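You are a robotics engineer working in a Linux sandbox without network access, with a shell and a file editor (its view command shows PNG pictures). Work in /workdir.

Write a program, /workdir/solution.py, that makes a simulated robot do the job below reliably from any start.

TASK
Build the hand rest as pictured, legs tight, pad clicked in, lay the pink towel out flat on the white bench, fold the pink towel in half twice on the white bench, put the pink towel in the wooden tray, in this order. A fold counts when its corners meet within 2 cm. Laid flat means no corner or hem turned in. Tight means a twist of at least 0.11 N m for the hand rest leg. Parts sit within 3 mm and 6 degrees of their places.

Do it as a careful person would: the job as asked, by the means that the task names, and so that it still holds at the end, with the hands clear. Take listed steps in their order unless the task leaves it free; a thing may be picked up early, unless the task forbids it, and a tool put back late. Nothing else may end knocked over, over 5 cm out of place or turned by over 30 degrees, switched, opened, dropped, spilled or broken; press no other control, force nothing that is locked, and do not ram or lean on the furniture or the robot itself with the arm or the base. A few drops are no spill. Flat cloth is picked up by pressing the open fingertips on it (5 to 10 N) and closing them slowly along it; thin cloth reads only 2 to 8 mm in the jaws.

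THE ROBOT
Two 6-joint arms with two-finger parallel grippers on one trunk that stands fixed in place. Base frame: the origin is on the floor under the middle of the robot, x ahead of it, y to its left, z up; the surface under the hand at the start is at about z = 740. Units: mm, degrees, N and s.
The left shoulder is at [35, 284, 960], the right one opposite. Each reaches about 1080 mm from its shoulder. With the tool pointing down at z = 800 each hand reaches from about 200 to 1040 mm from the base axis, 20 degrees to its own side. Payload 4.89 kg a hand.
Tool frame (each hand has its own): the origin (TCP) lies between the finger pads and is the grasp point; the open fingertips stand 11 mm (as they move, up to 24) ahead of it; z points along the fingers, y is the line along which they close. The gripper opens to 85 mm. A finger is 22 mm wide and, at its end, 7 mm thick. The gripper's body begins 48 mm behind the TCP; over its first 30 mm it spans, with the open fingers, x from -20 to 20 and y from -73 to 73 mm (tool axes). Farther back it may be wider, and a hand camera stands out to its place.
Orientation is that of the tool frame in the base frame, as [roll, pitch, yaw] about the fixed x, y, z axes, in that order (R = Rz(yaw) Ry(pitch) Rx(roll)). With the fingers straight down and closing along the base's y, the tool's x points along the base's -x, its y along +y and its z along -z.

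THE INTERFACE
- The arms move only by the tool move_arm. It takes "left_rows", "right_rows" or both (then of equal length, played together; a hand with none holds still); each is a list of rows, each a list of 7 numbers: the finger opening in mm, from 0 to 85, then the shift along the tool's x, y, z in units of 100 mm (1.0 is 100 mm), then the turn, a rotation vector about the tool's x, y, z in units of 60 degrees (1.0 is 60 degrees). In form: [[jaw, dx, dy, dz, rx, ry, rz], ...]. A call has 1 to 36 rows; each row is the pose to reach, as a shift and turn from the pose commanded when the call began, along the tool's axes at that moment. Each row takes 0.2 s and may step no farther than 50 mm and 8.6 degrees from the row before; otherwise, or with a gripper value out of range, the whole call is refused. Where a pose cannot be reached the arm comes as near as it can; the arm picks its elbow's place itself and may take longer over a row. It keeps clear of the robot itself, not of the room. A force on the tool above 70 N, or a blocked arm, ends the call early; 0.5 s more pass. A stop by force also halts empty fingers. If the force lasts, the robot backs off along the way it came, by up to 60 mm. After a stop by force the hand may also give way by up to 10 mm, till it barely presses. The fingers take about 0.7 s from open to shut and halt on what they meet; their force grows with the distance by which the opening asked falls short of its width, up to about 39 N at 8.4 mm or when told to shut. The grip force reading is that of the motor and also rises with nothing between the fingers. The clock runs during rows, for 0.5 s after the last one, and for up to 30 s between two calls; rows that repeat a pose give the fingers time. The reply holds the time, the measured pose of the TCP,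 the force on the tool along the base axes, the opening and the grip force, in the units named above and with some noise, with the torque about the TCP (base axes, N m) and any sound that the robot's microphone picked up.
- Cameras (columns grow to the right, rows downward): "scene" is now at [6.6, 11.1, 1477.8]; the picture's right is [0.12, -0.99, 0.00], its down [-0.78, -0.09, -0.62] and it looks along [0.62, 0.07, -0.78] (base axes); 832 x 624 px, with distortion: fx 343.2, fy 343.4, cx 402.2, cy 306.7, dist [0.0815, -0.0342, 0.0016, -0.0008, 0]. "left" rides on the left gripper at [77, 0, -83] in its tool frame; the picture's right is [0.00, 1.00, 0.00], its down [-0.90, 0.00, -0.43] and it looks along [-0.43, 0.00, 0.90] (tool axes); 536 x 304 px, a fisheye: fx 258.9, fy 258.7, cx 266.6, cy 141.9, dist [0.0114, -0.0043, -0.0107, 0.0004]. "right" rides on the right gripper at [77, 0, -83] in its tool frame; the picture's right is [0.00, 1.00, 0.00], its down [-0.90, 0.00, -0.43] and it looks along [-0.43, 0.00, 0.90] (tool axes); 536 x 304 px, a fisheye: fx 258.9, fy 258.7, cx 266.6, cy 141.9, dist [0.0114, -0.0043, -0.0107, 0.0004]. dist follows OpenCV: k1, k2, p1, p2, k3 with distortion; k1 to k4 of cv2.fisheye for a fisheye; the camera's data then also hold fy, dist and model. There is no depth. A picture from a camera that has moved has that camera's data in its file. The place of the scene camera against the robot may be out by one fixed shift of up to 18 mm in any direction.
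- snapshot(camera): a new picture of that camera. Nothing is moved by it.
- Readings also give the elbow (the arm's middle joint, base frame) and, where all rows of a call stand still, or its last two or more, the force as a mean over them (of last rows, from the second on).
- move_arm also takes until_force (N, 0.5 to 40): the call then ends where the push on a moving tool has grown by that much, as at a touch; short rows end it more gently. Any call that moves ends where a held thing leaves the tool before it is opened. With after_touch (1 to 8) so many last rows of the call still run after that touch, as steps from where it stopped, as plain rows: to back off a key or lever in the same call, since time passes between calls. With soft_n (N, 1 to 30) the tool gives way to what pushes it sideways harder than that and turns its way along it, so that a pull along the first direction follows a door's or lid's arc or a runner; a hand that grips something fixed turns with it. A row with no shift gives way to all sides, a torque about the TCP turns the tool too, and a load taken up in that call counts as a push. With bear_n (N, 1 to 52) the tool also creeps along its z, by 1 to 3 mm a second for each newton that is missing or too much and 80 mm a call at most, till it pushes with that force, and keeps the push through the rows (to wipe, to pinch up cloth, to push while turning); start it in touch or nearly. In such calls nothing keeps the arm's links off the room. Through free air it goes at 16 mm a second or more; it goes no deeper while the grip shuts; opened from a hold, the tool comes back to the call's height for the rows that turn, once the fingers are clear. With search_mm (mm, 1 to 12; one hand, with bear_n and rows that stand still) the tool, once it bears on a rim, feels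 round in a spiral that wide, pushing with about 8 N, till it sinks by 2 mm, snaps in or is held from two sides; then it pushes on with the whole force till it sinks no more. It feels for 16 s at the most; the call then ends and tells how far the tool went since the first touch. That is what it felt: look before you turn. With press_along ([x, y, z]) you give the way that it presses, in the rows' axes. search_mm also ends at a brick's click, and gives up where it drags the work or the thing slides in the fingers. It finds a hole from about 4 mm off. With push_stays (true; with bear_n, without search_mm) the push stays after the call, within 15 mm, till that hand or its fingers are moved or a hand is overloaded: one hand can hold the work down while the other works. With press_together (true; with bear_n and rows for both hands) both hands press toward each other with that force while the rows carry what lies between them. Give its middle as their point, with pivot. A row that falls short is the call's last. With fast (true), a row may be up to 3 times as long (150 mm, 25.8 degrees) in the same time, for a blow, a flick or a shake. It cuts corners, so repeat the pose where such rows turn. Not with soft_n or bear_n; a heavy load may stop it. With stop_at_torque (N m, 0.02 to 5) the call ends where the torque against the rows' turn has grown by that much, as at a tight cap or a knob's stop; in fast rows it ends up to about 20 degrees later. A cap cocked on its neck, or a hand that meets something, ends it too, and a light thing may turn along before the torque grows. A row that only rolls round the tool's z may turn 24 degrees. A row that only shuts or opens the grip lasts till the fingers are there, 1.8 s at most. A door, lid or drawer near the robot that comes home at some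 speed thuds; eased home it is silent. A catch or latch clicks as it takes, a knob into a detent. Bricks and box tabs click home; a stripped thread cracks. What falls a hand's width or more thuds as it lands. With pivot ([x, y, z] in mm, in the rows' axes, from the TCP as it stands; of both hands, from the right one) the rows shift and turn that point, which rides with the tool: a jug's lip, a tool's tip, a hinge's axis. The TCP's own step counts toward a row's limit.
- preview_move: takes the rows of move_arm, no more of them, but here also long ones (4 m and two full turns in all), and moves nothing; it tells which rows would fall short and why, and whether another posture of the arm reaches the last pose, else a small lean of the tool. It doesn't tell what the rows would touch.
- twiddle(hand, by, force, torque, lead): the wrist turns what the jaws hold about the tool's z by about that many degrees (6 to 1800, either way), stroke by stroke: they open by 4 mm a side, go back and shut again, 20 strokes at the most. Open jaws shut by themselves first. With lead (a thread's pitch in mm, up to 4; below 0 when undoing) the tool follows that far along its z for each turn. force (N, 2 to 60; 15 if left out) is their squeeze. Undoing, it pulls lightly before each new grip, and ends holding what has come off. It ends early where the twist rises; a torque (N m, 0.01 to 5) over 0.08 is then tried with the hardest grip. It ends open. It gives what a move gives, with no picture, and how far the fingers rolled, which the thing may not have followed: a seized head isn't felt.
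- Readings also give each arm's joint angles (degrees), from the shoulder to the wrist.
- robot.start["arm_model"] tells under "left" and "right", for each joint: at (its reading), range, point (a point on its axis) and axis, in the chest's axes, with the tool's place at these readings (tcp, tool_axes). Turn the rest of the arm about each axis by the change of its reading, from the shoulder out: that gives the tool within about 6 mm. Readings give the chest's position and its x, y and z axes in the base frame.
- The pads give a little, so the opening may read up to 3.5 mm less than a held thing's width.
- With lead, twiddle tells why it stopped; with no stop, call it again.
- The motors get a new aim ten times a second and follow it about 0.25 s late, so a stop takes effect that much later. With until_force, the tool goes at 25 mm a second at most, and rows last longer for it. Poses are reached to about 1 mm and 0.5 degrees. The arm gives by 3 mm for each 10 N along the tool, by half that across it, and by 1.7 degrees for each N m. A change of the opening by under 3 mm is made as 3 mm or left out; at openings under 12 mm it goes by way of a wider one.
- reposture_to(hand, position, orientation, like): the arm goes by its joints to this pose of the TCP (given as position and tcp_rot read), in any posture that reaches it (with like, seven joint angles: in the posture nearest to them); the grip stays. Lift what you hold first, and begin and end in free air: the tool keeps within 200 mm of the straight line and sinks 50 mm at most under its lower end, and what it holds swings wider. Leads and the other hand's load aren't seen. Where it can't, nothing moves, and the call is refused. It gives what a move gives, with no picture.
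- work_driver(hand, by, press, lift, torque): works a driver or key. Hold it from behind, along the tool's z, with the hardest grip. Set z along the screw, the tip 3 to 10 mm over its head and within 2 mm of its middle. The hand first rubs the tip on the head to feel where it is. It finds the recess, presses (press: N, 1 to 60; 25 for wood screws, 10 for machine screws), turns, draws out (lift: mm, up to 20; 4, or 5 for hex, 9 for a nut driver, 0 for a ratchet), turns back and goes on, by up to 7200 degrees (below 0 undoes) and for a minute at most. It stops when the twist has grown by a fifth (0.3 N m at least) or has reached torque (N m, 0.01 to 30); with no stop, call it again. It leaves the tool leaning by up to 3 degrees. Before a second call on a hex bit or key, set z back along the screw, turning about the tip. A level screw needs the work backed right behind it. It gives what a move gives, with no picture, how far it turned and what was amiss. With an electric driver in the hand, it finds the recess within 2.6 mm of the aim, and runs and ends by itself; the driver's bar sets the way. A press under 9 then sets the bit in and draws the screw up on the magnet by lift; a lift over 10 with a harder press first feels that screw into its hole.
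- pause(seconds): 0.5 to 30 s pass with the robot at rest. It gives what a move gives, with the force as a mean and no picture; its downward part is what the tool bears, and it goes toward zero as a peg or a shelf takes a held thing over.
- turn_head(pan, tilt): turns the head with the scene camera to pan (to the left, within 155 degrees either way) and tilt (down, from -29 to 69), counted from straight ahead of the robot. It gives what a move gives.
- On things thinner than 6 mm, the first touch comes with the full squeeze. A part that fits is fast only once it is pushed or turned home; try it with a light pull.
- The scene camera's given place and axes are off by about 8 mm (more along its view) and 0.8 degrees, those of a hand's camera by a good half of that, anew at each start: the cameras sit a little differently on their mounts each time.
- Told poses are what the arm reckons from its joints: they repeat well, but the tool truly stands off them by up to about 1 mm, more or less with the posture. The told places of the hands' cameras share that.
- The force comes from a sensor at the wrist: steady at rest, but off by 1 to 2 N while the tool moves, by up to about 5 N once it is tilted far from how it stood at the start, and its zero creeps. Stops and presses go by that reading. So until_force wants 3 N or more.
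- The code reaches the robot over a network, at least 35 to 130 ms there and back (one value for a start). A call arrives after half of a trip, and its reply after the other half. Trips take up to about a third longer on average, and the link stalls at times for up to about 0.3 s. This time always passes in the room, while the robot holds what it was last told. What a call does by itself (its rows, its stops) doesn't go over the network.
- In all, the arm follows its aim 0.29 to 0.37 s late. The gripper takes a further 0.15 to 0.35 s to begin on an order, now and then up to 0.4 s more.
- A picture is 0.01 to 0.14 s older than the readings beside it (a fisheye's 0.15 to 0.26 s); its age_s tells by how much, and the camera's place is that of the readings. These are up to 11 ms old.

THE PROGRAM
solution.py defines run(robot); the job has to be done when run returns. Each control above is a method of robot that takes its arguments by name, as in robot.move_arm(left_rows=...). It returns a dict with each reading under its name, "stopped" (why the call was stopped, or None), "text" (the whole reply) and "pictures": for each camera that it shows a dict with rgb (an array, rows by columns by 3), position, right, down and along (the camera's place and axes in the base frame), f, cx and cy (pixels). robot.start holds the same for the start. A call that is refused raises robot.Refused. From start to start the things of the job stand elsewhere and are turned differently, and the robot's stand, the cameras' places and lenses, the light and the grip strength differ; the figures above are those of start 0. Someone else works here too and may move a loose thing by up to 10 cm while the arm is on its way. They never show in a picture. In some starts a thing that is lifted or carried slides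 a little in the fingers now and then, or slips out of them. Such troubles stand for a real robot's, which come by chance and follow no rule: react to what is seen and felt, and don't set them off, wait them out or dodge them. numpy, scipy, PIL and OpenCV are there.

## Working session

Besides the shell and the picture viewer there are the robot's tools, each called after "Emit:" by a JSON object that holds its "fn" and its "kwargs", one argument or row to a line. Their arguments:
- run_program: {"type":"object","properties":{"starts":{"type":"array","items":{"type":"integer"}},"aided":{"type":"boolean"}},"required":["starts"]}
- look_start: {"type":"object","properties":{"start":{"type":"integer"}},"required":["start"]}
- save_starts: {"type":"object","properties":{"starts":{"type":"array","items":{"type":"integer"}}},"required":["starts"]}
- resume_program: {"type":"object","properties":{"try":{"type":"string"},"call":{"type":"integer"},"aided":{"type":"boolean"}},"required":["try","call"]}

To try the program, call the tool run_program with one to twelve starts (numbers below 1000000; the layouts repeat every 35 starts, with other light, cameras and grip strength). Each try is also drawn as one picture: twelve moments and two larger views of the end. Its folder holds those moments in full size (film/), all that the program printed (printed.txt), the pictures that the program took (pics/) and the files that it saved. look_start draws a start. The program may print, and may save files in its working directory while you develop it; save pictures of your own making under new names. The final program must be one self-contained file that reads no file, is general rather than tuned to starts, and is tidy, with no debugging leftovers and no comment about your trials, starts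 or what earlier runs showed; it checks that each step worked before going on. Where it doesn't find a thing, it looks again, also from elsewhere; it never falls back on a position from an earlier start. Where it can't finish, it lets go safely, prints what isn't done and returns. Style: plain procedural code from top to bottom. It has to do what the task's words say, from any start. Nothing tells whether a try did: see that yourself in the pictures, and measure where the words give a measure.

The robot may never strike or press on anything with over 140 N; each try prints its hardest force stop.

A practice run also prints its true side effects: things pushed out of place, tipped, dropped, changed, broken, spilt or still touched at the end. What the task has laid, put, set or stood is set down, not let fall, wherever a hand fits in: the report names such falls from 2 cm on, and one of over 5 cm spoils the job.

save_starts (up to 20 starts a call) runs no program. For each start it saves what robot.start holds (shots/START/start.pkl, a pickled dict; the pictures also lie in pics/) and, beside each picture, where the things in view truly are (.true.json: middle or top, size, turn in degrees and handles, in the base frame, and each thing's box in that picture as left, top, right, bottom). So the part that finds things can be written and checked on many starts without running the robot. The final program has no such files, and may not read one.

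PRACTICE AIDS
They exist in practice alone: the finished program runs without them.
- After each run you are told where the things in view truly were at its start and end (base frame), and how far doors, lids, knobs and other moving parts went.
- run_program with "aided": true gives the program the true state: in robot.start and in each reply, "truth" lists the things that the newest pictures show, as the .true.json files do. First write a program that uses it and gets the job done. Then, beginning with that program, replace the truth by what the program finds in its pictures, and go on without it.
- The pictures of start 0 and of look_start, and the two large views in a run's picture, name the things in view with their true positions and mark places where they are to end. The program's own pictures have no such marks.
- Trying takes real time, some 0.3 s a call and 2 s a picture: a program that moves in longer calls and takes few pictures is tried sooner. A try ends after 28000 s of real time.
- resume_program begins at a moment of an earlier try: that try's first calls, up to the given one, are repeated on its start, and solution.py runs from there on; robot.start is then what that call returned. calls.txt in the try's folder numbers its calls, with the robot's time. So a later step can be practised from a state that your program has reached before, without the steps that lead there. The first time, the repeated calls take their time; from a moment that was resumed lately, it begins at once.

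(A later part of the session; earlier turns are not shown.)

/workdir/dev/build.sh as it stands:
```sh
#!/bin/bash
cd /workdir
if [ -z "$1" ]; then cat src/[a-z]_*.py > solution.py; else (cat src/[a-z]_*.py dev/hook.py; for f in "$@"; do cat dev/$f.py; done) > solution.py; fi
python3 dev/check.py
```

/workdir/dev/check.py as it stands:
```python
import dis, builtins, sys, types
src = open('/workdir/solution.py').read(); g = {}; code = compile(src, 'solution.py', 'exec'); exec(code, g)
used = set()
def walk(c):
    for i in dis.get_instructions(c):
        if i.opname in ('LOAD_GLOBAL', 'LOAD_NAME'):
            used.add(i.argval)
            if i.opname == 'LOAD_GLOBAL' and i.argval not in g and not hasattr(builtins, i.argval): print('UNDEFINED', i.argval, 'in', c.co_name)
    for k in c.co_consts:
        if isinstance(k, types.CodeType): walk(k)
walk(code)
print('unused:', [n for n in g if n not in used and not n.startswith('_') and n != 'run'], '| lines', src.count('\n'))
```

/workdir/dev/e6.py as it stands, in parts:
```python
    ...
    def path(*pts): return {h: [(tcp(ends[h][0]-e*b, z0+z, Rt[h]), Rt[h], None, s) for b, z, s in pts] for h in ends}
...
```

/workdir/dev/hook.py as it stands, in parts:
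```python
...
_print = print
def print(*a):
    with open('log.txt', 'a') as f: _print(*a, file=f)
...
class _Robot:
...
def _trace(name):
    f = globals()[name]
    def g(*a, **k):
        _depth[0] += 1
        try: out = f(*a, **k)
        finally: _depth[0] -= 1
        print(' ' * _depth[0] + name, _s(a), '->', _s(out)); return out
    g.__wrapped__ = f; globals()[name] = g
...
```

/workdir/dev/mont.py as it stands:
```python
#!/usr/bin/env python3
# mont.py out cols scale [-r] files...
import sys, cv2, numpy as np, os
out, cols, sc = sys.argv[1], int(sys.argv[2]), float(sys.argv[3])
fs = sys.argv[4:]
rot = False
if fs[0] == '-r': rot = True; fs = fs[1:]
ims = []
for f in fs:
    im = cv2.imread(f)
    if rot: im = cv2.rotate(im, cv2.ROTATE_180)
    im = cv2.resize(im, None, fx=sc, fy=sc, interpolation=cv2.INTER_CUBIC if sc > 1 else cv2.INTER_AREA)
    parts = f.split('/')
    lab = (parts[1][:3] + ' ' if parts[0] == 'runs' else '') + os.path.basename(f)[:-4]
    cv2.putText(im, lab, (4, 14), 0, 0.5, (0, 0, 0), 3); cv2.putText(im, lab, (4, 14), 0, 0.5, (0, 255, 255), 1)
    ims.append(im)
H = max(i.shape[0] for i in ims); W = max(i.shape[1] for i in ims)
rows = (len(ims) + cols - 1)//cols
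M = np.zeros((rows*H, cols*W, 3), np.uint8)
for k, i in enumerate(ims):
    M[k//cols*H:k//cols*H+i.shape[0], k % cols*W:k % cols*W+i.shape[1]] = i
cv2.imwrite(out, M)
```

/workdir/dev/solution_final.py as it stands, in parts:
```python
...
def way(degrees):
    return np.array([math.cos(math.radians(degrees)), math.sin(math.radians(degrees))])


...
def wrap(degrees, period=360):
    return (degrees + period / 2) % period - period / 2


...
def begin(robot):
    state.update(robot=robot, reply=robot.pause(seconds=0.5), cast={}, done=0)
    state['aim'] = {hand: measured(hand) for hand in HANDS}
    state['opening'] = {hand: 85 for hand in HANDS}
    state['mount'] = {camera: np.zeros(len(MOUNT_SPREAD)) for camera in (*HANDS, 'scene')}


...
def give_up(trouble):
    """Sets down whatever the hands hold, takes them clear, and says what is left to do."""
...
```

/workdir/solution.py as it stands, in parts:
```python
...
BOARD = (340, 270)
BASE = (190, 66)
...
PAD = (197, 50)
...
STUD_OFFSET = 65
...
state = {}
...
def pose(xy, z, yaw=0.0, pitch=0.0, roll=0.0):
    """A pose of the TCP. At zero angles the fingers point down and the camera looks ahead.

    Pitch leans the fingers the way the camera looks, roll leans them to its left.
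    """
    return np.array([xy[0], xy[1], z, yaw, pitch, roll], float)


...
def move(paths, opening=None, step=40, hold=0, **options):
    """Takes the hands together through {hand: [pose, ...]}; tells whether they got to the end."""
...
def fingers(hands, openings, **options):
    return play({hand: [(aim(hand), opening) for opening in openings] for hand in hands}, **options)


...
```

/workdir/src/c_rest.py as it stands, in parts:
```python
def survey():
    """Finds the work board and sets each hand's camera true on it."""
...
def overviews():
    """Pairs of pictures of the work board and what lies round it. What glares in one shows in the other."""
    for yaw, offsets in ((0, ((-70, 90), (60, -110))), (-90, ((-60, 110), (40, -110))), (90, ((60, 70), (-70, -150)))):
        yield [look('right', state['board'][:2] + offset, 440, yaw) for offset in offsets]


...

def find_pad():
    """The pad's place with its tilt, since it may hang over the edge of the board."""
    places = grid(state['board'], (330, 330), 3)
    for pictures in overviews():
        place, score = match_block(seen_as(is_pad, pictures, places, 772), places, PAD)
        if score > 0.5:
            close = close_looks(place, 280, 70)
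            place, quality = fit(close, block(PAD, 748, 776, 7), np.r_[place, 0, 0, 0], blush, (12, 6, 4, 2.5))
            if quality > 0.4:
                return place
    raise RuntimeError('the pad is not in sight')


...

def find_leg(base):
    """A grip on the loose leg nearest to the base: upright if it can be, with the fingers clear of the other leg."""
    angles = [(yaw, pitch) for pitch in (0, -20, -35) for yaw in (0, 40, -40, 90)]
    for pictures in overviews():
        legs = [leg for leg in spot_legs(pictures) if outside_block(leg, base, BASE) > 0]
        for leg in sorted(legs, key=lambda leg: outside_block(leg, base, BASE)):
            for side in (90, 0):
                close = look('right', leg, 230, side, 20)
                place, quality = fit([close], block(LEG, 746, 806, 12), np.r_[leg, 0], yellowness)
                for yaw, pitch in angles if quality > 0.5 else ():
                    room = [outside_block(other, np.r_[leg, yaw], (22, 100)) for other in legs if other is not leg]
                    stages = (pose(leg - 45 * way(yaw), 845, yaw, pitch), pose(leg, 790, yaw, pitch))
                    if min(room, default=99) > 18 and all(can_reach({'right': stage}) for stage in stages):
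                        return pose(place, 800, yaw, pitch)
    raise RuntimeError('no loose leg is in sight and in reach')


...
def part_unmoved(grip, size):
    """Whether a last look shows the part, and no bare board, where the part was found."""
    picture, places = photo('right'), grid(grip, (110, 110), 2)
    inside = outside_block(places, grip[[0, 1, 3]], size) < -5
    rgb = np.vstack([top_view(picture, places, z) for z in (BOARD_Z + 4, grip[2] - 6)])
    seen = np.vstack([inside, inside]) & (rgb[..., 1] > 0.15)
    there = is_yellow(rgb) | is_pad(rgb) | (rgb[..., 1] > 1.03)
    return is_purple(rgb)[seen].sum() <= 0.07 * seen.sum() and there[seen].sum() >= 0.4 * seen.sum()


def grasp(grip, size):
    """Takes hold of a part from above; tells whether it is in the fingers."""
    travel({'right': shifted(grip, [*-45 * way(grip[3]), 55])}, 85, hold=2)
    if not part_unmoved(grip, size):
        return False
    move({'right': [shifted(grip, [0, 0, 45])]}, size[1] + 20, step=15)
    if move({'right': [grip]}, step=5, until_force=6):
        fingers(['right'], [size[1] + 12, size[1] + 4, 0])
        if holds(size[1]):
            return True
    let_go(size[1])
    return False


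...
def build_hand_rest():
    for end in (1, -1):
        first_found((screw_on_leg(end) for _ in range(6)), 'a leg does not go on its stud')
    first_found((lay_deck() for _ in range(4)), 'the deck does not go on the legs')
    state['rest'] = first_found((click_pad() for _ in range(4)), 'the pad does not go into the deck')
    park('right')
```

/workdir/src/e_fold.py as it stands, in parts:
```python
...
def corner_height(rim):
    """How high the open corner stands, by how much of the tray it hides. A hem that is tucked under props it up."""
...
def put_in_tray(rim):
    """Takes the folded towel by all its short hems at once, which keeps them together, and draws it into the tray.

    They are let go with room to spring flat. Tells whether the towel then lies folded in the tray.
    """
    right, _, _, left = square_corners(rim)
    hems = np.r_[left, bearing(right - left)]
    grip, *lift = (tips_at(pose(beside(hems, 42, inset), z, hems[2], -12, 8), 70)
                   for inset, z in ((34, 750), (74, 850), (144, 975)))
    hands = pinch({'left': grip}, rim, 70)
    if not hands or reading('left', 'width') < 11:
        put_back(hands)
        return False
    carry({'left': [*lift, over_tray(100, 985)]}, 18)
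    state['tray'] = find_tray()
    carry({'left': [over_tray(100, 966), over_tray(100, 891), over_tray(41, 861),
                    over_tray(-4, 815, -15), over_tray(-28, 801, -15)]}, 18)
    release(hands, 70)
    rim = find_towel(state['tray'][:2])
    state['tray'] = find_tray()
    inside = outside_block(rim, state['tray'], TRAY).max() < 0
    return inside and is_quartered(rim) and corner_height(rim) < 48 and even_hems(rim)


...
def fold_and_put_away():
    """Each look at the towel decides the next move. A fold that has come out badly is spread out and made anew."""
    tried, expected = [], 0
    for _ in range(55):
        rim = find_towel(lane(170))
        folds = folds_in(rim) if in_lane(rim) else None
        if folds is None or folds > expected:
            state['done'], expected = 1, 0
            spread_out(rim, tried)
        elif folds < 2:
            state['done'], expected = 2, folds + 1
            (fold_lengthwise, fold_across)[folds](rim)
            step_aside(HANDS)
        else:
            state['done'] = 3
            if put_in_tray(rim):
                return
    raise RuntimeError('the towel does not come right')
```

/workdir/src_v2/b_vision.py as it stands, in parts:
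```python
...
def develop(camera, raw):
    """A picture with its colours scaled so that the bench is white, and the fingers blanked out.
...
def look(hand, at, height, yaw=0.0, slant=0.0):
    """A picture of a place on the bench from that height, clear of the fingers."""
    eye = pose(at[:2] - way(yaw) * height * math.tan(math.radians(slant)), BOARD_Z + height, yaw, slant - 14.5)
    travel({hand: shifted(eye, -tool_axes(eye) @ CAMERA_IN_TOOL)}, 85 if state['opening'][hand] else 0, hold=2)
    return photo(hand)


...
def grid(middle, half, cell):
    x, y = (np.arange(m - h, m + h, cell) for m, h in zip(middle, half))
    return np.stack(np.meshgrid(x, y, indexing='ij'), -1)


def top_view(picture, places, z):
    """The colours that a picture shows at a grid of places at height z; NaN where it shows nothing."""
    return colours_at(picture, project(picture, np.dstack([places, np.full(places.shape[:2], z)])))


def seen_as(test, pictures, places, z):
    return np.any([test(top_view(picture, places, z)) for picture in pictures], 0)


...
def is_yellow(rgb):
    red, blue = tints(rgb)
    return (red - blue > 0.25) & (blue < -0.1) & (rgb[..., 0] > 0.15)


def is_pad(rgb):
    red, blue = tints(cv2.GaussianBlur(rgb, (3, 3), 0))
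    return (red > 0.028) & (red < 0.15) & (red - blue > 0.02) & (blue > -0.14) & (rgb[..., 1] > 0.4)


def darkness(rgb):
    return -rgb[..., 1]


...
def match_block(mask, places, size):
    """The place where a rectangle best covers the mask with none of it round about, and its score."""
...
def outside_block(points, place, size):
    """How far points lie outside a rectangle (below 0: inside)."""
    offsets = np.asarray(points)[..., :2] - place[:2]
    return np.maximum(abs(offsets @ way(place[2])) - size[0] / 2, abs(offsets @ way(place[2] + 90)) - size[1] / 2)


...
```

View /workdir/w/p.png

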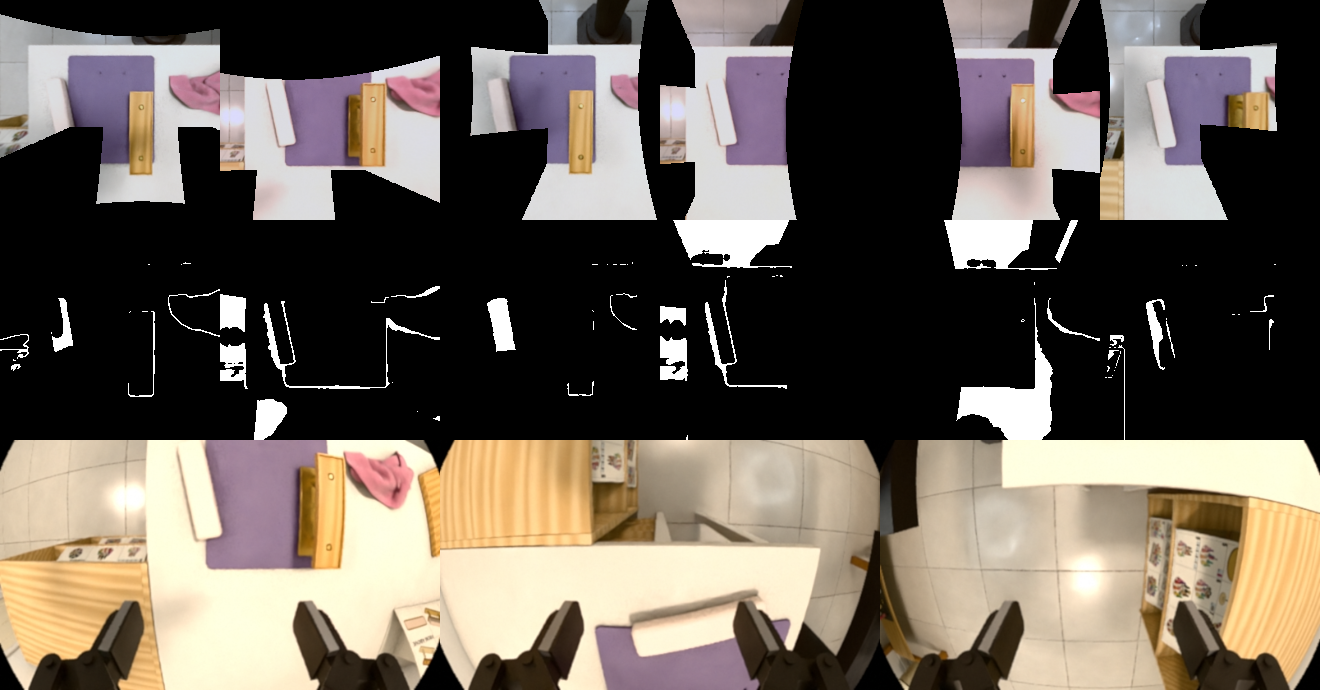

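```bash
cd /workdir; python3 - <<'E'
def sub(p,old,new):
    s=open(p).read(); assert s.count(old)==1,(p,old); open(p,'w').write(s.replace(old,new))
p='src/c_rest.py'
sub(p,'''def find_pad():
    """The pad's place with its tilt, since it may hang over the edge of the board."""
    places = grid(state['board'], (330, 330), 3)
    for pictures in overviews():
        place, score = match_block(seen_as(is_pad, pictures, places, 772), places, PAD)
''','''def spot_pad(pictures):
    """The pad's rough place and its score. Bright light washes out its tint, but it still stands out on the board."""
    places = grid(state['board'][:2] + [45, 20], (240, 285), 3)
    washed_out = seen_as(is_white, pictures, places, 772) & (outside_block(places, state['board'], BOARD) < -12)
    return match_block(seen_as(is_pad, pictures, places, 772) | washed_out, places, PAD)


def find_pad():
    """The pad's place with its tilt, since it may hang over the edge of the board."""
    for pictures in overviews():
        place, score = spot_pad(pictures)
''')
sub('src/b_vision.py','''def darkness(rgb):''','''def is_white(rgb):
    return rgb.min(-1) > 0.9


def darkness(rgb):''')
sub(p,"there = is_yellow(rgb) | is_pad(rgb) | (rgb[..., 1] > 1.03)","there = is_yellow(rgb) | is_pad(rgb) | (rgb[..., 1] > min(1.03, 0.98 * np.nanmax(rgb[..., 1])))")
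sub(p,'''    """Takes hold of a part from above; tells whether it is in the fingers."""''','''    """Takes hold of a part from above, with narrower fingers if they touch a neighbour; tells whether it is held."""''')
sub(p,"    if move({'right': [grip]}, step=5, until_force=6):\n        fingers(['right'], [size[1] + 12, size[1] + 4, 0])",
      "    if any(move({'right': [grip]}, size[1] + room, step=5, until_force=6) for room in (20, 7)):\n        fingers(['right'], [size[1] + 7, size[1] + 4, 0])")
sub(p,'''def find_leg(base):''','''def find_leg_on_base(base):
    """A grip on a leg that has slipped onto the base. Seen aslant from both sides, only its top keeps its place."""
    places = grid(base, (60, 60), 1)
    tops = np.all([is_yellow(top_view(look('right', base, 230, yaw, 36), places, 814)) for yaw in (90, -90)], 0)
    tops &= outside_block(places, base, (2 * STUD_OFFSET - 30, BASE[1])) < 0
    depth = cv2.distanceTransform(cv2.medianBlur(tops.astype(np.uint8), 7), cv2.DIST_L2, 3)
    if depth.max() < 8:
        raise RuntimeError('no loose leg is in sight and in reach')
    return pose(places[depth > depth.max() - 2].mean(0), 810)


def find_leg(base):''')
sub(p,'''                        return pose(place, 800, yaw, pitch)
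    raise RuntimeError('no loose leg is in sight and in reach')''','''                        return pose(place, 800, yaw, pitch)
    return find_leg_on_base(base)''')
sub('src/e_fold.py','corner_height(rim) < 48','corner_height(rim) < 41')
sub('src/e_fold.py','for _ in range(55):','for _ in range(80):')
E
bash dev/build.sh; cat > dev/padall.py <<'E'
import sys,json,glob,cv2,numpy as np,math
sys.path.insert(0,'/workdir')
import solution as S
S.state.update(cast={},opening={'left':85,'right':85},mount={c:np.zeros(9) for c in ('left','right','scene')})
def load(f):
    j=json.load(open(f)); j['rgb']=cv2.imread(f[:-4]+'png')[...,::-1]; return S.develop('right',j)
for r in sorted(glob.glob('runs/047_*')+glob.glob('runs/05[01]*')):
    fs=sorted(glob.glob(r+'/pics/*_right.json'),key=lambda f:int(f.split('/')[-1].split('_')[0]))
    P=np.array([json.load(open(f))['position'] for f in fs])
    I=[i for i in range(2,len(P)-1) if abs(P[i,2]-1026)<3 and P[i-1,2]>1100]
    if not I: continue
    S.state['board']=np.r_[P[I[0]-2,:2]-(-70,90),0]
    for i in (I if '360' in r else I[:1]):
        place,score=S.spot_pad([load(fs[i-2]),load(fs[i-1])])
        ref=np.array([554,-391]) if '360' in r else P[i:i+2,:2].mean(0)
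        print(r[-3:],(place[:2]-ref).round().tolist(),int(place[2]),round(float(score),2),end=' | ')
E
python3 dev/padall.py
```

```text
unused: [] | lines 1132
321 [0.0, -7.0] 0 0.96 | 335 [0.0, 2.0] -3 0.94 | 336 [-0.0, -1.0] 39 0.85 | 337 [4.0, -3.0] -33 0.9 | 338 [0.0, -7.0] 0 0.95 | 339 [5.0, 2.0] -12 0.92 | 341 [-1.0, -1.0] 33 0.83 | 343 [-3.0, -1.0] 39 0.81 | 344 [0.0, -4.0] -9 0.88 | 346 [0.0, -10.0] 6 0.87 | 347 [-4.0, 8.0] -6 0.9 | 348 [0.0, 7.0] 39 0.84 | 350 [3.0, 2.0] 30 0.89 | 351 [-3.0, -1.0] -3 0.95 | 353 [-2.0, -1.0] -3 0.85 | 354 [-1.0, -1.0] -9 0.66 | 357 [-3.0, -2.0] 0 0.95 | 359 [3.0, 5.0] -15 0.94 | 361 [6.0, -1.0] -45 0.95 | 363 [0.0, -1.0] 0 0.96 | 365 [4.0, -5.0] -3 0.91 | 367 [-2.0, -3.0] -3 0.94 | 369 [1.0, -5.0] -3 0.91 | 377 [0.0, -4.0] 36 0.87 | 352 [-3.0, -10.0] 3 0.92 | 355 [-2.0, -7.0] 3 0.94 | 358 [3.0, 8.0] -3 0.87 | 360 [7.0, -1.0] -18 0.42 | 360 [-2.0, 5.0] 9 0.65 | 360 [184.0, 305.0] 0 0.8 | 362 [0.0, -1.0] 9 0.88 | 366 [-12.0, -0.0] 21 0.86 | 368 [-5.0, -1.0] -6 0.94 | 375 [-12.0, -10.0] 3 0.88 | 384 [-6.0, 4.0] -9 0.9 | 385 [3.0, 4.0] 30 0.88 | 
```

```bash
cd /workdir; python3 - <<'E'
s=open('dev/padall.py').read()
s=s.replace("        print(r[-3:],","""        T=[t for f in glob.glob(f'shots/{int(r[-3:])%35}/pics/000_*.true.json') for t in json.load(open(f))['things'] if t['name']=='wrist pad'][0]
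        c=np.array(T['centre'][:2]); e=lambda q:[int((q[:2]-c)@S.way(T['yaw']+a)) for a in (0,90)]
        print(r[-3:],'old',e(P[i:i+2,:2].mean(0)),'new',e(place),int(S.wrap(place[2]-T['yaw'],180)),end=' | ')
        0 and print(r[-3:],""")
exec(s)
E
cat > dev/restonly.py <<'E'

for _name in ('spot_pad', 'find_leg_on_base', 'press_till_click'): _trace(_name)
def run(robot):
    begin(_Robot(robot))
    try:
        survey(); build_hand_rest(); _print('built')
    except (RuntimeError, robot.Refused) as t: _print('GIVEUP', t); give_up(t)
E
bash dev/build.sh restonly
```

```text
321 old [0, 1] new [0, -5] 0 | 335 old [0, 0] new [0, 1] -3 | 336 old [-1, 1] new [-1, 2] -2 | 337 old [5, 0] new [0, 0] -1 | 338 old [-2, 0] new [-1, -7] 0 | 339 old [-1, -2] new [3, 0] -2 | 341 old [-5, -3] new [-4, -3] -3 | 343 old [0, 5] new [2, 4] 2 | 344 old [-1, 2] new [0, -2] -3 | 346 old [0, 0] new [1, 8] -1 | 347 old [4, 0] new [0, 7] 1 | 348 old [0, -4] new [3, 0] 0 | 350 old [0, 0] new [2, 0] 0 | 351 old [2, 0] new [0, 0] -3 | 353 old [2, 3] new [0, 2] -3 | 354 old [9, 8] new [8, 7] -5 | 357 old [0, 1] new [-4, 0] 0 | 359 old [0, 1] new [-1, -3] -1 | 361 old [-11, 0] new [-6, 2] 0 | 363 old [1, 0] new [1, -1] 0 | 365 old [1, 0] new [5, -5] -3 | 367 old [1, 0] new [4, 3] 0 | 369 old [-2, 1] new [-1, -3] -3 | 377 old [0, -1] new [-2, -4] 1 | 352 old [-2, 2] new [-5, -7] 1 | 355 old [0, -5] new [1, 2] 2 | 358 old [2, 1] new [5, 9] -3 | 360 old [37, 154] new [-6, 2] -30 | 360 old [327, -24] new [1, -4] -3 | 360 old [272, -243] new [-243, -259] -12 | 362 old [-1, 0] new [-1, 1] -2 | 366 old [1, 1] new [-9, 5] -1 | 368 old [0, 2] new [-5, 1] -1 | 375 old [1, 2] new [-10, -6] -3 | 384 old [-4, -1] new [-10, 2] -1 | 385 old [-2, -2] new [1, 0] 0 | unused: [] | lines 1191
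```

```bash
cd /workdir; python3 - <<'E'
def sub(p,old,new):
    s=open(p).read(); assert s.count(old)==1,(p,old); open(p,'w').write(s.replace(old,new))
sub('src/c_rest.py','''    return match_block(seen_as(is_pad, pictures, places, 772) | washed_out, places, PAD)
''','''    tinted = seen_as(is_pad, pictures, places, 772)
    place, score = match_block(tinted, places, PAD)
    return (place, score) if score > 0.6 else match_block(tinted | washed_out, places, PAD)
''')
E
bash dev/build.sh; python3 dev/padall.py; bash dev/build.sh restonly
```

```text
unused: [] | lines 1134
321 [0.0, -7.0] 0 0.95 | 335 [0.0, 2.0] -3 0.94 | 336 [-0.0, -1.0] 39 0.85 | 337 [6.0, -3.0] -33 0.9 | 338 [0.0, -7.0] 0 0.94 | 339 [5.0, 2.0] -12 0.92 | 341 [-1.0, -1.0] 33 0.83 | 343 [-3.0, -4.0] 39 0.79 | 344 [0.0, -4.0] -9 0.88 | 346 [0.0, -10.0] 6 0.87 | 347 [-4.0, 8.0] -9 0.9 | 348 [0.0, 7.0] 39 0.84 | 350 [3.0, 2.0] 30 0.89 | 351 [-3.0, -1.0] -3 0.95 | 353 [-2.0, -1.0] -3 0.86 | 354 [2.0, -1.0] -9 0.64 | 357 [-3.0, -2.0] 0 0.94 | 359 [3.0, 5.0] -15 0.94 | 361 [6.0, -1.0] -45 0.94 | 363 [0.0, -1.0] 0 0.96 | 365 [4.0, -5.0] -3 0.91 | 367 [-2.0, -3.0] -3 0.94 | 369 [1.0, -5.0] -3 0.78 | 377 [0.0, -4.0] 36 0.87 | 352 [-3.0, -10.0] 3 0.93 | 355 [-2.0, -7.0] 3 0.93 | 358 [3.0, 8.0] -3 0.87 | 360 [7.0, -1.0] -18 0.42 | 360 [1.0, -13.0] 9 0.67 | 360 [184.0, 305.0] 0 0.8 | 362 [0.0, -1.0] 9 0.88 | 366 [-12.0, -0.0] 21 0.86 | 368 [-5.0, -1.0] -6 0.94 | 375 [-12.0, -10.0] 3 0.88 | 384 [-6.0, 4.0] -9 0.9 | 385 [3.0, 4.0] 30 0.88 | unused: [] | lines 1193
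```

Emit:
{"fn": "run_program", "kwargs": {
  "starts": [360,364,380,350,337,390,392,394,397,401,404,407],
  "aided": true
}}

```text
start 360: the program ran to its end; ended at 496 s after 143 calls; force stops 0; side effects: none; picture: runs/052_start360/film.png
truly, at the start (base frame, mm): hand rest deck middle [601.0, -295.0, 754.0], turned 178.0 degrees; hand rest leg middle [588.0, -228.0, 780.0], turned -143.0 degrees; hand rest leg middle [413.0, -252.0, 780.0], turned -141.0 degrees; wrist pad middle [554.0, -391.0, 761.0], turned -168.0 degrees; pink towel middle [484.0, 66.0, 765.0], its own corners [[395.0, 139.0, 743.0], [520.0, 75.0, 742.0], [444.0, -62.0, 743.0], [499.0, 188.0, 744.0]], 25% lying open; white bench top [745.0, 90.0, 740.0], turned 90.0 degrees; wooden tray top [531.0, 380.0, 746.0], turned -66.0 degrees; purple work board middle [550.0, -245.0, 747.0], turned -90.0 degrees; hand rest base middle [595.0, -153.0, 756.0], turned 0.0 degrees; wooden tray middle [531.0, 380.0, 754.0], turned -66.0 degrees
truly, at the end (base frame, mm): hand rest deck middle [592.0, -154.0, 825.0], turned -179.0 degrees; hand rest leg middle [657.0, -152.0, 792.0], turned -140.0 degrees; hand rest leg middle [527.0, -157.0, 792.0], turned -135.0 degrees; wrist pad middle [554.0, -391.0, 761.0], turned -168.0 degrees; pink towel middle [484.0, 66.0, 765.0], its own corners [[395.0, 139.0, 743.0], [520.0, 75.0, 742.0], [444.0, -62.0, 743.0], [499.0, 188.0, 744.0]], 25% lying open; white bench top [745.0, 90.0, 740.0], turned 90.0 degrees; wooden tray top [531.0, 380.0, 746.0], turned -66.0 degrees; wooden tray middle [531.0, 380.0, 754.0], turned -66.0 degrees
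GIVEUP the pad is not in sight

start 364: the program ran to its end; ended at 546 s after 186 calls; force stops 1, the hardest at 70 N; side effects: none; picture: runs/052_start364/film.png
truly, at the start (base frame, mm): hand rest deck middle [595.0, -297.0, 754.0], turned 0.0 degrees; hand rest leg middle [455.0, -186.0, 780.0], turned 21.0 degrees; hand rest leg middle [401.0, -349.0, 780.0], turned 41.0 degrees; wrist pad middle [627.0, -433.0, 762.0], turned 135.0 degrees; pink towel middle [567.0, 42.0, 768.0], its own corners [[484.0, 111.0, 743.0], [613.0, 54.0, 743.0], [510.0, -66.0, 743.0], [534.0, 156.0, 744.0]], 19% lying open; white bench top [745.0, 40.0, 740.0], turned 90.0 degrees; wooden tray top [569.0, 373.0, 746.0], turned -72.0 degrees; purple work board middle [550.0, -295.0, 747.0], turned -90.0 degrees; hand rest base middle [595.0, -203.0, 756.0], turned 0.0 degrees; wooden tray middle [569.0, 373.0, 754.0], turned -72.0 degrees
truly, at the end (base frame, mm): hand rest deck middle [596.0, -204.0, 825.0], turned 0.0 degrees; hand rest leg middle [660.0, -204.0, 792.0], turned 25.0 degrees; hand rest leg middle [530.0, -203.0, 792.0], turned 46.0 degrees; wrist pad middle [596.0, -204.0, 843.0], turned -180.0 degrees; pink towel middle [567.0, 42.0, 768.0], its own corners [[484.0, 111.0, 743.0], [613.0, 54.0, 743.0], [510.0, -66.0, 743.0], [534.0, 156.0, 744.0]], 19% lying open; white bench top [745.0, 40.0, 740.0], turned 90.0 degrees; wooden tray top [569.0, 373.0, 746.0], turned -72.0 degrees; wooden tray middle [569.0, 373.0, 754.0], turned -72.0 degrees
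built

start 380: the program ran to its end; ended at 549 s after 183 calls; force stops 0; side effects: none; picture: runs/052_start380/film.png
truly, at the start (base frame, mm): hand rest deck middle [495.0, -247.0, 754.0], turned 0.0 degrees; hand rest leg middle [360.0, -232.0, 780.0], turned 32.0 degrees; hand rest leg middle [313.0, -164.0, 780.0], turned -73.0 degrees; wrist pad middle [495.0, -335.0, 762.0], turned 0.0 degrees; pink towel middle [444.0, 69.0, 765.0], its own corners [[359.0, 151.0, 743.0], [479.0, 70.0, 742.0], [400.0, 39.0, 772.0], [490.0, 169.0, 745.0]], 23% lying open; white bench top [645.0, 90.0, 740.0], turned 90.0 degrees; wooden tray top [457.0, 451.0, 746.0], turned -60.0 degrees; purple work board middle [450.0, -245.0, 747.0], turned -90.0 degrees; leaflet middle [841.0, 401.0, 873.0], turned -78.0 degrees; hand rest base middle [495.0, -153.0, 756.0], turned 0.0 degrees; wooden tray middle [457.0, 451.0, 754.0], turned -60.0 degrees
truly, at the end (base frame, mm): hand rest deck middle [494.0, -154.0, 825.0], turned 0.0 degrees; hand rest leg middle [559.0, -154.0, 792.0], turned 35.0 degrees; hand rest leg middle [429.0, -154.0, 792.0], turned -70.0 degrees; wrist pad middle [494.0, -154.0, 843.0], turned 0.0 degrees; pink towel middle [444.0, 69.0, 765.0], its own corners [[359.0, 151.0, 743.0], [479.0, 70.0, 742.0], [400.0, 39.0, 772.0], [490.0, 169.0, 745.0]], 23% lying open; white bench top [645.0, 90.0, 740.0], turned 90.0 degrees; wooden tray top [457.0, 451.0, 746.0], turned -60.0 degrees; wooden tray middle [457.0, 451.0, 754.0], turned -60.0 degrees
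built

start 350: the program ran to its end; ended at 469 s after 145 calls; force stops 0; side effects: none; picture: runs/052_start350/film.png
truly, at the start (base frame, mm): hand rest deck middle [595.0, -247.0, 754.0], turned 0.0 degrees; hand rest leg middle [406.0, -189.0, 780.0], turned 178.0 degrees; hand rest leg middle [413.0, -134.0, 780.0], turned 120.0 degrees; wrist pad middle [614.0, -386.0, 762.0], turned 30.0 degrees; pink towel middle [575.0, 72.0, 768.0], its own corners [[490.0, 154.0, 743.0], [628.0, 97.0, 743.0], [506.0, -35.0, 744.0], [587.0, 177.0, 743.0]], 20% lying open; white bench top [745.0, 90.0, 740.0], turned 90.0 degrees; wooden tray top [534.0, 455.0, 746.0], turned -73.0 degrees; purple work board middle [550.0, -245.0, 747.0], turned -90.0 degrees; hand rest base middle [595.0, -153.0, 756.0], turned 0.0 degrees
truly, at the end (base frame, mm): hand rest deck middle [594.0, -154.0, 825.0], turned 0.0 degrees; hand rest leg middle [660.0, -154.0, 792.0], turned -178.0 degrees; hand rest leg middle [530.0, -153.0, 792.0], turned 124.0 degrees; wrist pad middle [594.0, -154.0, 843.0], turned 0.0 degrees; pink towel middle [575.0, 72.0, 768.0], its own corners [[490.0, 154.0, 743.0], [628.0, 97.0, 743.0], [506.0, -35.0, 744.0], [587.0, 177.0, 743.0]], 20% lying open; white bench top [745.0, 90.0, 740.0], turned 90.0 degrees; wooden tray top [534.0, 455.0, 746.0], turned -73.0 degrees; wooden tray middle [534.0, 455.0, 754.0], turned -73.0 degrees
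built

start 337: the program ran to its end; ended at 472 s after 149 calls; force stops 0; side effects: none; picture: runs/052_start337/film.png
truly, at the start (base frame, mm): hand rest deck middle [545.0, -247.0, 754.0], turned 0.0 degrees; hand rest leg middle [346.0, -294.0, 780.0], turned 88.0 degrees; hand rest leg middle [396.0, -163.0, 780.0], turned 43.0 degrees; wrist pad middle [474.0, -379.0, 762.0], turned 148.0 degrees; pink towel middle [432.0, 74.0, 767.0], its own corners [[355.0, 163.0, 743.0], [486.0, 88.0, 743.0], [343.0, -3.0, 759.0], [474.0, 183.0, 745.0]], 22% lying open; white bench top [695.0, 90.0, 740.0], turned 90.0 degrees; wooden tray top [537.0, 417.0, 746.0], turned -92.0 degrees; wooden tray middle [537.0, 417.0, 754.0], turned -92.0 degrees; leaflet middle [861.0, 456.0, 873.0], turned -94.0 degrees; purple work board middle [500.0, -245.0, 747.0], turned -90.0 degrees; hand rest base middle [545.0, -153.0, 756.0], turned 0.0 degrees
truly, at the end (base frame, mm): hand rest deck middle [545.0, -153.0, 825.0], turned 0.0 degrees; hand rest leg middle [610.0, -154.0, 792.0], turned 92.0 degrees; hand rest leg middle [480.0, -153.0, 792.0], turned 45.0 degrees; wrist pad middle [545.0, -153.0, 843.0], turned 180.0 degrees; pink towel middle [432.0, 74.0, 767.0], its own corners [[355.0, 163.0, 743.0], [486.0, 88.0, 743.0], [343.0, -3.0, 759.0], [474.0, 183.0, 745.0]], 22% lying open; white bench top [695.0, 90.0, 740.0], turned 90.0 degrees; wooden tray top [537.0, 417.0, 746.0], turned -92.0 degrees; wooden tray middle [537.0, 417.0, 754.0], turned -92.0 degrees
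built

start 390: the program ran to its end; ended at 502 s after 158 calls; force stops 0; side effects: none; picture: runs/052_start390/film.png
truly, at the start (base frame, mm): hand rest deck middle [545.0, -247.0, 754.0], turned 0.0 degrees; hand rest leg middle [415.0, -151.0, 780.0], turned -154.0 degrees; hand rest leg middle [362.0, -260.0, 780.0], turned 89.0 degrees; wrist pad middle [476.0, -326.0, 762.0], turned -179.0 degrees; pink towel middle [467.0, 148.0, 768.0], its own corners [[403.0, 237.0, 743.0], [520.0, 153.0, 743.0], [387.0, 107.0, 743.0], [473.0, 269.0, 746.0]], 22% lying open; white bench top [695.0, 90.0, 740.0], turned 90.0 degrees; wooden tray top [475.0, 437.0, 746.0], turned -104.0 degrees; wooden tray middle [475.0, 437.0, 754.0], turned -104.0 degrees; leaflet middle [802.0, 430.0, 873.0], turned -96.0 degrees; purple work board middle [500.0, -245.0, 747.0], turned -90.0 degrees; hand rest base middle [545.0, -153.0, 756.0], turned 0.0 degrees
truly, at the end (base frame, mm): hand rest deck middle [544.0, -153.0, 825.0], turned 0.0 degrees; hand rest leg middle [609.0, -153.0, 792.0], turned -151.0 degrees; hand rest leg middle [479.0, -153.0, 792.0], turned 93.0 degrees; wrist pad middle [544.0, -153.0, 843.0], turned 180.0 degrees; pink towel middle [467.0, 148.0, 768.0], its own corners [[403.0, 237.0, 743.0], [520.0, 153.0, 743.0], [387.0, 107.0, 743.0], [473.0, 269.0, 746.0]], 22% lying open; white bench top [695.0, 90.0, 740.0], turned 90.0 degrees; wooden tray top [475.0, 437.0, 746.0], turned -104.0 degrees; wooden tray middle [475.0, 437.0, 754.0], turned -104.0 degrees
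built

start 392: the program ran to its end; ended at 512 s after 153 calls; force stops 0; side effects: none; picture: runs/052_start392/film.png
truly, at the start (base frame, mm): hand rest deck middle [645.0, -297.0, 754.0], turned 0.0 degrees; hand rest leg middle [502.0, -219.0, 780.0], turned -153.0 degrees; hand rest leg middle [444.0, -267.0, 780.0], turned 40.0 degrees; wrist pad middle [645.0, -385.0, 762.0], turned 0.0 degrees; pink towel middle [614.0, 60.0, 762.0], its own corners [[537.0, 137.0, 743.0], [641.0, 63.0, 742.0], [548.0, -57.0, 743.0], [648.0, 188.0, 744.0]], 27% lying open; white bench top [795.0, 40.0, 740.0], turned 90.0 degrees; wooden tray top [583.0, 401.0, 746.0], turned -83.0 degrees; purple work board middle [600.0, -295.0, 747.0], turned -90.0 degrees; hand rest base middle [645.0, -203.0, 756.0], turned 0.0 degrees; wooden tray middle [583.0, 401.0, 754.0], turned -83.0 degrees; leaflet middle [998.0, 319.0, 873.0], turned -79.0 degrees
truly, at the end (base frame, mm): hand rest deck middle [645.0, -205.0, 825.0], turned -1.0 degrees; hand rest leg middle [581.0, -203.0, 792.0], turned -151.0 degrees; hand rest leg middle [711.0, -206.0, 792.0], turned 42.0 degrees; wrist pad middle [645.0, -205.0, 843.0], turned 0.0 degrees; pink towel middle [614.0, 60.0, 762.0], its own corners [[537.0, 137.0, 743.0], [641.0, 63.0, 742.0], [548.0, -57.0, 743.0], [648.0, 188.0, 744.0]], 27% lying open; white bench top [795.0, 40.0, 740.0], turned 90.0 degrees; wooden tray top [583.0, 401.0, 746.0], turned -83.0 degrees; wooden tray middle [583.0, 401.0, 754.0], turned -83.0 degrees
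built

start 394: the program ran to its end; ended at 527 s after 161 calls; force stops 0; side effects: none; picture: runs/052_start394/film.png
truly, at the start (base frame, mm): hand rest deck middle [595.0, -197.0, 754.0], turned 0.0 degrees; hand rest leg middle [445.0, -84.0, 780.0], turned 118.0 degrees; hand rest leg middle [392.0, -93.0, 780.0], turned 128.0 degrees; wrist pad middle [609.0, -325.0, 762.0], turned 166.0 degrees; pink towel middle [550.0, 113.0, 764.0], its own corners [[468.0, 206.0, 743.0], [603.0, 134.0, 743.0], [479.0, 5.0, 743.0], [590.0, 228.0, 745.0]], 24% lying open; white bench top [745.0, 140.0, 740.0], turned 90.0 degrees; wooden tray top [503.0, 460.0, 746.0], turned -93.0 degrees; leaflet middle [883.0, 484.0, 873.0], turned -84.0 degrees; wooden tray middle [503.0, 460.0, 754.0], turned -93.0 degrees; purple work board middle [550.0, -195.0, 747.0], turned -90.0 degrees; hand rest base middle [595.0, -103.0, 756.0], turned 0.0 degrees
truly, at the end (base frame, mm): hand rest deck middle [596.0, -107.0, 825.0], turned -3.0 degrees; hand rest leg middle [661.0, -110.0, 792.0], turned 120.0 degrees; hand rest leg middle [531.0, -104.0, 792.0], turned 129.0 degrees; wrist pad middle [596.0, -107.0, 843.0], turned 178.0 degrees; pink towel middle [550.0, 113.0, 764.0], its own corners [[468.0, 206.0, 743.0], [603.0, 134.0, 743.0], [479.0, 5.0, 743.0], [590.0, 228.0, 745.0]], 24% lying open; white bench top [745.0, 140.0, 740.0], turned 90.0 degrees; wooden tray top [503.0, 460.0, 746.0], turned -93.0 degrees; wooden tray middle [503.0, 460.0, 754.0], turned -93.0 degrees
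built

start 397: the program ran to its end; ended at 473 s after 141 calls; force stops 0; side effects: none; picture: runs/052_start397/film.png
truly, at the start (base frame, mm): hand rest deck middle [595.0, -247.0, 754.0], turned 0.0 degrees; hand rest leg middle [436.0, -296.0, 780.0], turned -50.0 degrees; hand rest leg middle [413.0, -248.0, 780.0], turned 31.0 degrees; wrist pad middle [548.0, -371.0, 762.0], turned -169.0 degrees; pink towel middle [573.0, 83.0, 765.0], its own corners [[489.0, 158.0, 743.0], [629.0, 108.0, 743.0], [501.0, 0.0, 744.0], [558.0, 205.0, 745.0]], 21% lying open; white bench top [745.0, 90.0, 740.0], turned 90.0 degrees; wooden tray top [561.0, 460.0, 746.0], turned -106.0 degrees; purple work board middle [550.0, -245.0, 747.0], turned -90.0 degrees; hand rest base middle [595.0, -153.0, 756.0], turned 0.0 degrees; wooden tray middle [561.0, 460.0, 754.0], turned -106.0 degrees
truly, at the end (base frame, mm): hand rest deck middle [593.0, -157.0, 825.0], turned 0.0 degrees; hand rest leg middle [529.0, -156.0, 792.0], turned -50.0 degrees; hand rest leg middle [659.0, -157.0, 792.0], turned 39.0 degrees; wrist pad middle [593.0, -157.0, 843.0], turned 180.0 degrees; pink towel middle [573.0, 83.0, 765.0], its own corners [[489.0, 158.0, 743.0], [629.0, 108.0, 743.0], [501.0, 0.0, 744.0], [558.0, 205.0, 745.0]], 21% lying open; white bench top [745.0, 90.0, 740.0], turned 90.0 degrees; wooden tray top [561.0, 460.0, 746.0], turned -106.0 degrees; wooden tray middle [561.0, 460.0, 754.0], turned -106.0 degrees
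built

start 401: the program ran to its end; ended at 452 s after 139 calls; force stops 0; side effects: none; picture: runs/052_start401/film.png
truly, at the start (base frame, mm): hand rest deck middle [545.0, -197.0, 754.0], turned 0.0 degrees; hand rest leg middle [342.0, -155.0, 780.0], turned 18.0 degrees; hand rest leg middle [355.0, -205.0, 780.0], turned -142.0 degrees; wrist pad middle [522.0, -318.0, 762.0], turned 22.0 degrees; pink towel middle [510.0, 95.0, 769.0], its own corners [[420.0, 169.0, 743.0], [548.0, 106.0, 742.0], [471.0, -16.0, 743.0], [544.0, 189.0, 743.0]], 20% lying open; white bench top [695.0, 140.0, 740.0], turned 90.0 degrees; wooden tray top [515.0, 518.0, 746.0], turned -105.0 degrees; purple work board middle [500.0, -195.0, 747.0], turned -90.0 degrees; hand rest base middle [545.0, -103.0, 756.0], turned 0.0 degrees; leaflet middle [901.0, 448.0, 873.0], turned -84.0 degrees; wooden tray middle [515.0, 518.0, 754.0], turned -105.0 degrees
truly, at the end (base frame, mm): hand rest deck middle [544.0, -104.0, 825.0], turned 0.0 degrees; hand rest leg middle [480.0, -103.0, 792.0], turned 22.0 degrees; hand rest leg middle [610.0, -104.0, 792.0], turned -135.0 degrees; wrist pad middle [544.0, -104.0, 843.0], turned 0.0 degrees; pink towel middle [510.0, 95.0, 769.0], its own corners [[420.0, 169.0, 743.0], [548.0, 106.0, 742.0], [471.0, -16.0, 743.0], [544.0, 189.0, 743.0]], 20% lying open; white bench top [695.0, 140.0, 740.0], turned 90.0 degrees; wooden tray top [515.0, 518.0, 746.0], turned -105.0 degrees; wooden tray middle [515.0, 518.0, 754.0], turned -105.0 degrees
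built

start 404: the program ran to its end; ended at 446 s after 139 calls; force stops 0; side effects: none; picture: runs/052_start404/film.png
truly, at the start (base frame, mm): hand rest deck middle [364.0, -250.0, 754.0], turned -2.0 degrees; hand rest leg middle [262.0, -175.0, 780.0], turned -169.0 degrees; hand rest leg middle [321.0, -160.0, 780.0], turned -83.0 degrees; wrist pad middle [445.0, -335.0, 762.0], turned 0.0 degrees; pink towel middle [423.0, 82.0, 766.0], its own corners [[356.0, 181.0, 743.0], [480.0, 95.0, 743.0], [333.0, -25.0, 749.0], [467.0, 196.0, 743.0]], 23% lying open; white bench top [595.0, 90.0, 740.0], turned 90.0 degrees; wooden tray top [399.0, 386.0, 746.0], turned -62.0 degrees; purple work board middle [400.0, -245.0, 747.0], turned -90.0 degrees; hand rest base middle [445.0, -153.0, 756.0], turned 0.0 degrees; leaflet middle [718.0, 432.0, 873.0], turned -99.0 degrees; wooden tray middle [399.0, 386.0, 754.0], turned -62.0 degrees
truly, at the end (base frame, mm): hand rest deck middle [444.0, -152.0, 825.0], turned 0.0 degrees; hand rest leg middle [380.0, -152.0, 792.0], turned -165.0 degrees; hand rest leg middle [510.0, -152.0, 792.0], turned -81.0 degrees; wrist pad middle [444.0, -152.0, 843.0], turned 0.0 degrees; pink towel middle [423.0, 82.0, 766.0], its own corners [[356.0, 181.0, 743.0], [480.0, 95.0, 743.0], [333.0, -25.0, 749.0], [467.0, 196.0, 743.0]], 23% lying open; white bench top [595.0, 90.0, 740.0], turned 90.0 degrees; wooden tray top [399.0, 386.0, 746.0], turned -62.0 degrees; wooden tray middle [399.0, 386.0, 754.0], turned -62.0 degrees
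built

start 407: the program ran to its end; ended at 461 s after 139 calls; force stops 0; side effects: none; picture: runs/052_start407/film.png
truly, at the start (base frame, mm): hand rest deck middle [545.0, -247.0, 754.0], turned 0.0 degrees; hand rest leg middle [346.0, -294.0, 780.0], turned 88.0 degrees; hand rest leg middle [396.0, -163.0, 780.0], turned 43.0 degrees; wrist pad middle [474.0, -379.0, 762.0], turned 148.0 degrees; pink towel middle [432.0, 74.0, 767.0], its own corners [[355.0, 163.0, 743.0], [486.0, 88.0, 743.0], [343.0, -3.0, 759.0], [474.0, 183.0, 745.0]], 22% lying open; white bench top [695.0, 90.0, 740.0], turned 90.0 degrees; wooden tray top [537.0, 417.0, 746.0], turned -92.0 degrees; purple work board middle [500.0, -245.0, 747.0], turned -90.0 degrees; hand rest base middle [545.0, -153.0, 756.0], turned 0.0 degrees; wooden tray middle [537.0, 417.0, 754.0], turned -92.0 degrees
truly, at the end (base frame, mm): hand rest deck middle [545.0, -152.0, 825.0], turned -1.0 degrees; hand rest leg middle [480.0, -152.0, 792.0], turned 93.0 degrees; hand rest leg middle [610.0, -153.0, 792.0], turned 46.0 degrees; wrist pad middle [545.0, -152.0, 843.0], turned 179.0 degrees; pink towel middle [432.0, 74.0, 767.0], its own corners [[355.0, 163.0, 743.0], [486.0, 88.0, 743.0], [343.0, -3.0, 759.0], [474.0, 183.0, 745.0]], 22% lying open; white bench top [695.0, 90.0, 740.0], turned 90.0 degrees; wooden tray top [537.0, 417.0, 746.0], turned -92.0 degrees; wooden tray middle [537.0, 417.0, 754.0], turned -92.0 degrees
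built
```

```bash
cd /workdir; bash dev/build.sh; echo == 360; grep -v snap runs/052_start360/log.txt | tail -14 | cut -c1-200; echo == 364; grep -v "snap \|match_block\|can_reach" runs/052_start364/log.txt | grep -B7 -A6 "limit" | cut -c1-230; grep -H "find_leg_on_base" runs/052*/log.txt | cut -c1-200; echo; for r in runs/052_*; do echo ${r: -3} $(grep "^ *fit.*blush" $r/log.txt | sed 's/.*\] //' | tr '\n' ' ') $(grep "press_till_click" $r/log.txt | awk '{print $NF}' | tr '\n' ' '); done; grep -v "snap \|match_block\|can_reach" runs/052_start380/log.txt | grep -B5 "grasp.*210" | cut -c1-170; python3 dev/mont.py w/f.png 3 0.9 $(ls runs/052_start360/pics/*_right.png | tail -9)
```

```text
unused: [] | lines 1134
== 360
 seat ([602.2,-294.4,768.5,-1.7,0.0,0.0] [595.4,-151.5,839.0,-0.3,0.0,0.0] [610.4,-151.5,848.0,-0.3,0.0,0.0] (210 58)) -> True
lay_deck () -> [595.4,-151.5,-0.3]
 match_block (<(200, 167)> <(200, 167, 2)> (210 58)) -> ([590.3,-155.5,3.0] 0.8136606)
 fit ((<pic> <pic>) <(8, 3)> [590.3,-155.5,3.0] yellowness) -> ([592.2,-154.2,1.8] 0.76)
  match_block (<(160, 190)> <(160, 190, 2)> (197 50)) -> ([560.3,-389.5,-18.0] 0.40578073)
  match_block (<(160, 190)> <(160, 190, 2)> (197 50)) -> ([566.3,-374.5,-3.0] 0.42723194)
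 spot_pad ((<pic> <pic>)) -> ([566.3,-374.5,-3.0] 0.42723194)
  match_block (<(160, 190)> <(160, 190, 2)> (197 50)) -> ([479.3,-440.5,0.0] 0.73650914)
 spot_pad ((<pic> <pic>)) -> ([479.3,-440.5,0.0] 0.73650914)
 fit ((<pic> <pic>) <(48, 3)> [479.3,-440.5,0.0,0.0,0.0,0.0] blush (12 6 4 2.50)) -> ([470.1,-445.4,14.8,0.3,-18.9,0.1] 0.05)
  match_block (<(160, 190)> <(160, 190, 2)> (197 50)) -> ([734.3,-86.5,0.0] 0.77131724)
 spot_pad ((<pic> <pic>)) -> ([734.3,-86.5,0.0] 0.77131724)
 fit ((<pic> <pic>) <(48, 3)> [734.3,-86.5,0.0,0.0,0.0,0.0] blush (12 6 4 2.50)) -> ([695.6,-105.2,6.2,-30.6,1.2,-143.9] 0.14)
Stopped: the pad is not in sight. Not done: build the hand rest, lay the towel flat, fold the towel twice, put the towel in the tray.
== 364
screw_on_leg (-1) -> [529.5,-202.8]
 fit ((<pic> <pic>) <(8, 3)> [595.0,-206.2,0.0] yellowness) -> ([594.1,-203.3,-0.2] 0.89)
 fit ((<pic> <pic>) <(8, 3)> [595.0,-296.2,0.0] yellowness) -> ([594.0,-297.2,0.2] 1.00)
   part_unmoved ([594.0,-297.2,768.5,0.2,0.0,0.0] (210 58)) -> True
      TRUE hand rest deck [562.0, -275.0, 754.0] 0.0 0
      #103 t370 {'until_force': 6} r [594.4,-297.2,769.3] F[0.2,-0.4,2.4] w78.3 
      TRUE hand rest deck [563.0, -271.0, 754.0] 0.0 0
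      #104 t372 {} r [595.6,-299.1,779.7] F[-1.2,-0.8,1.9] w2.9 stopped in row 3 (right hand): the force on the tool passed its limit at 70 N (the readings are from after the
  grasp ([594.0,-297.2,768.5,0.2,0.0,0.0] (210 58)) -> False
 seat ([594.0,-297.2,768.5,0.2,0.0,0.0] [594.1,-203.3,839.0,-0.2,0.0,0.0] [609.1,-203.4,848.0,-0.2,0.0,0.0] (210 58)) -> False
lay_deck () -> None
 fit ((<pic> <pic>) <(8, 3)> [595.0,-206.2,0.0] yellowness) -> ([594.2,-203.2,-0.2] 0.89)
 fit ((<pic> <pic>) <(8, 3)> [562.0,-275.2,0.0] yellowness) -> ([562.1,-271.9,0.3] 1.00)
   part_unmoved ([562.1,-271.9,768.5,0.3,0.0,0.0] (210 58)) -> True

337 0.86) True
350 0.87) True
360 0.05) 0.14)
364 0.85) 0.85) True
380 0.90) 0.90) 0.89) True
390 0.89) 0.89) True
392 0.88) False True
394 0.86) False True
397 0.90) True
401 0.89) True
404 0.87) True
407 0.89) True
screw_on_leg (-1) -> [430.8,-153.8]
 fit ((<pic> <pic>) <(8, 3)> [496.0,-156.8,0.0] yellowness) -> ([495.1,-154.3,0.2] 0.89)
 fit ((<pic> <pic>) <(8, 3)> [496.0,-249.8,0.0] yellowness) -> ([495.3,-248.1,-0.0] 1.00)
   part_unmoved ([495.3,-248.1,768.5,-0.0,0.0,0.0] (210 58)) -> True
      #105 t375 {'until_force': 6} r [494.7,-248.4,768.8] F[0.3,-0.5,0.2] w78.5 
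  grasp ([495.3,-248.1,768.5,-0.0,0.0,0.0] (210 58)) -> True
```

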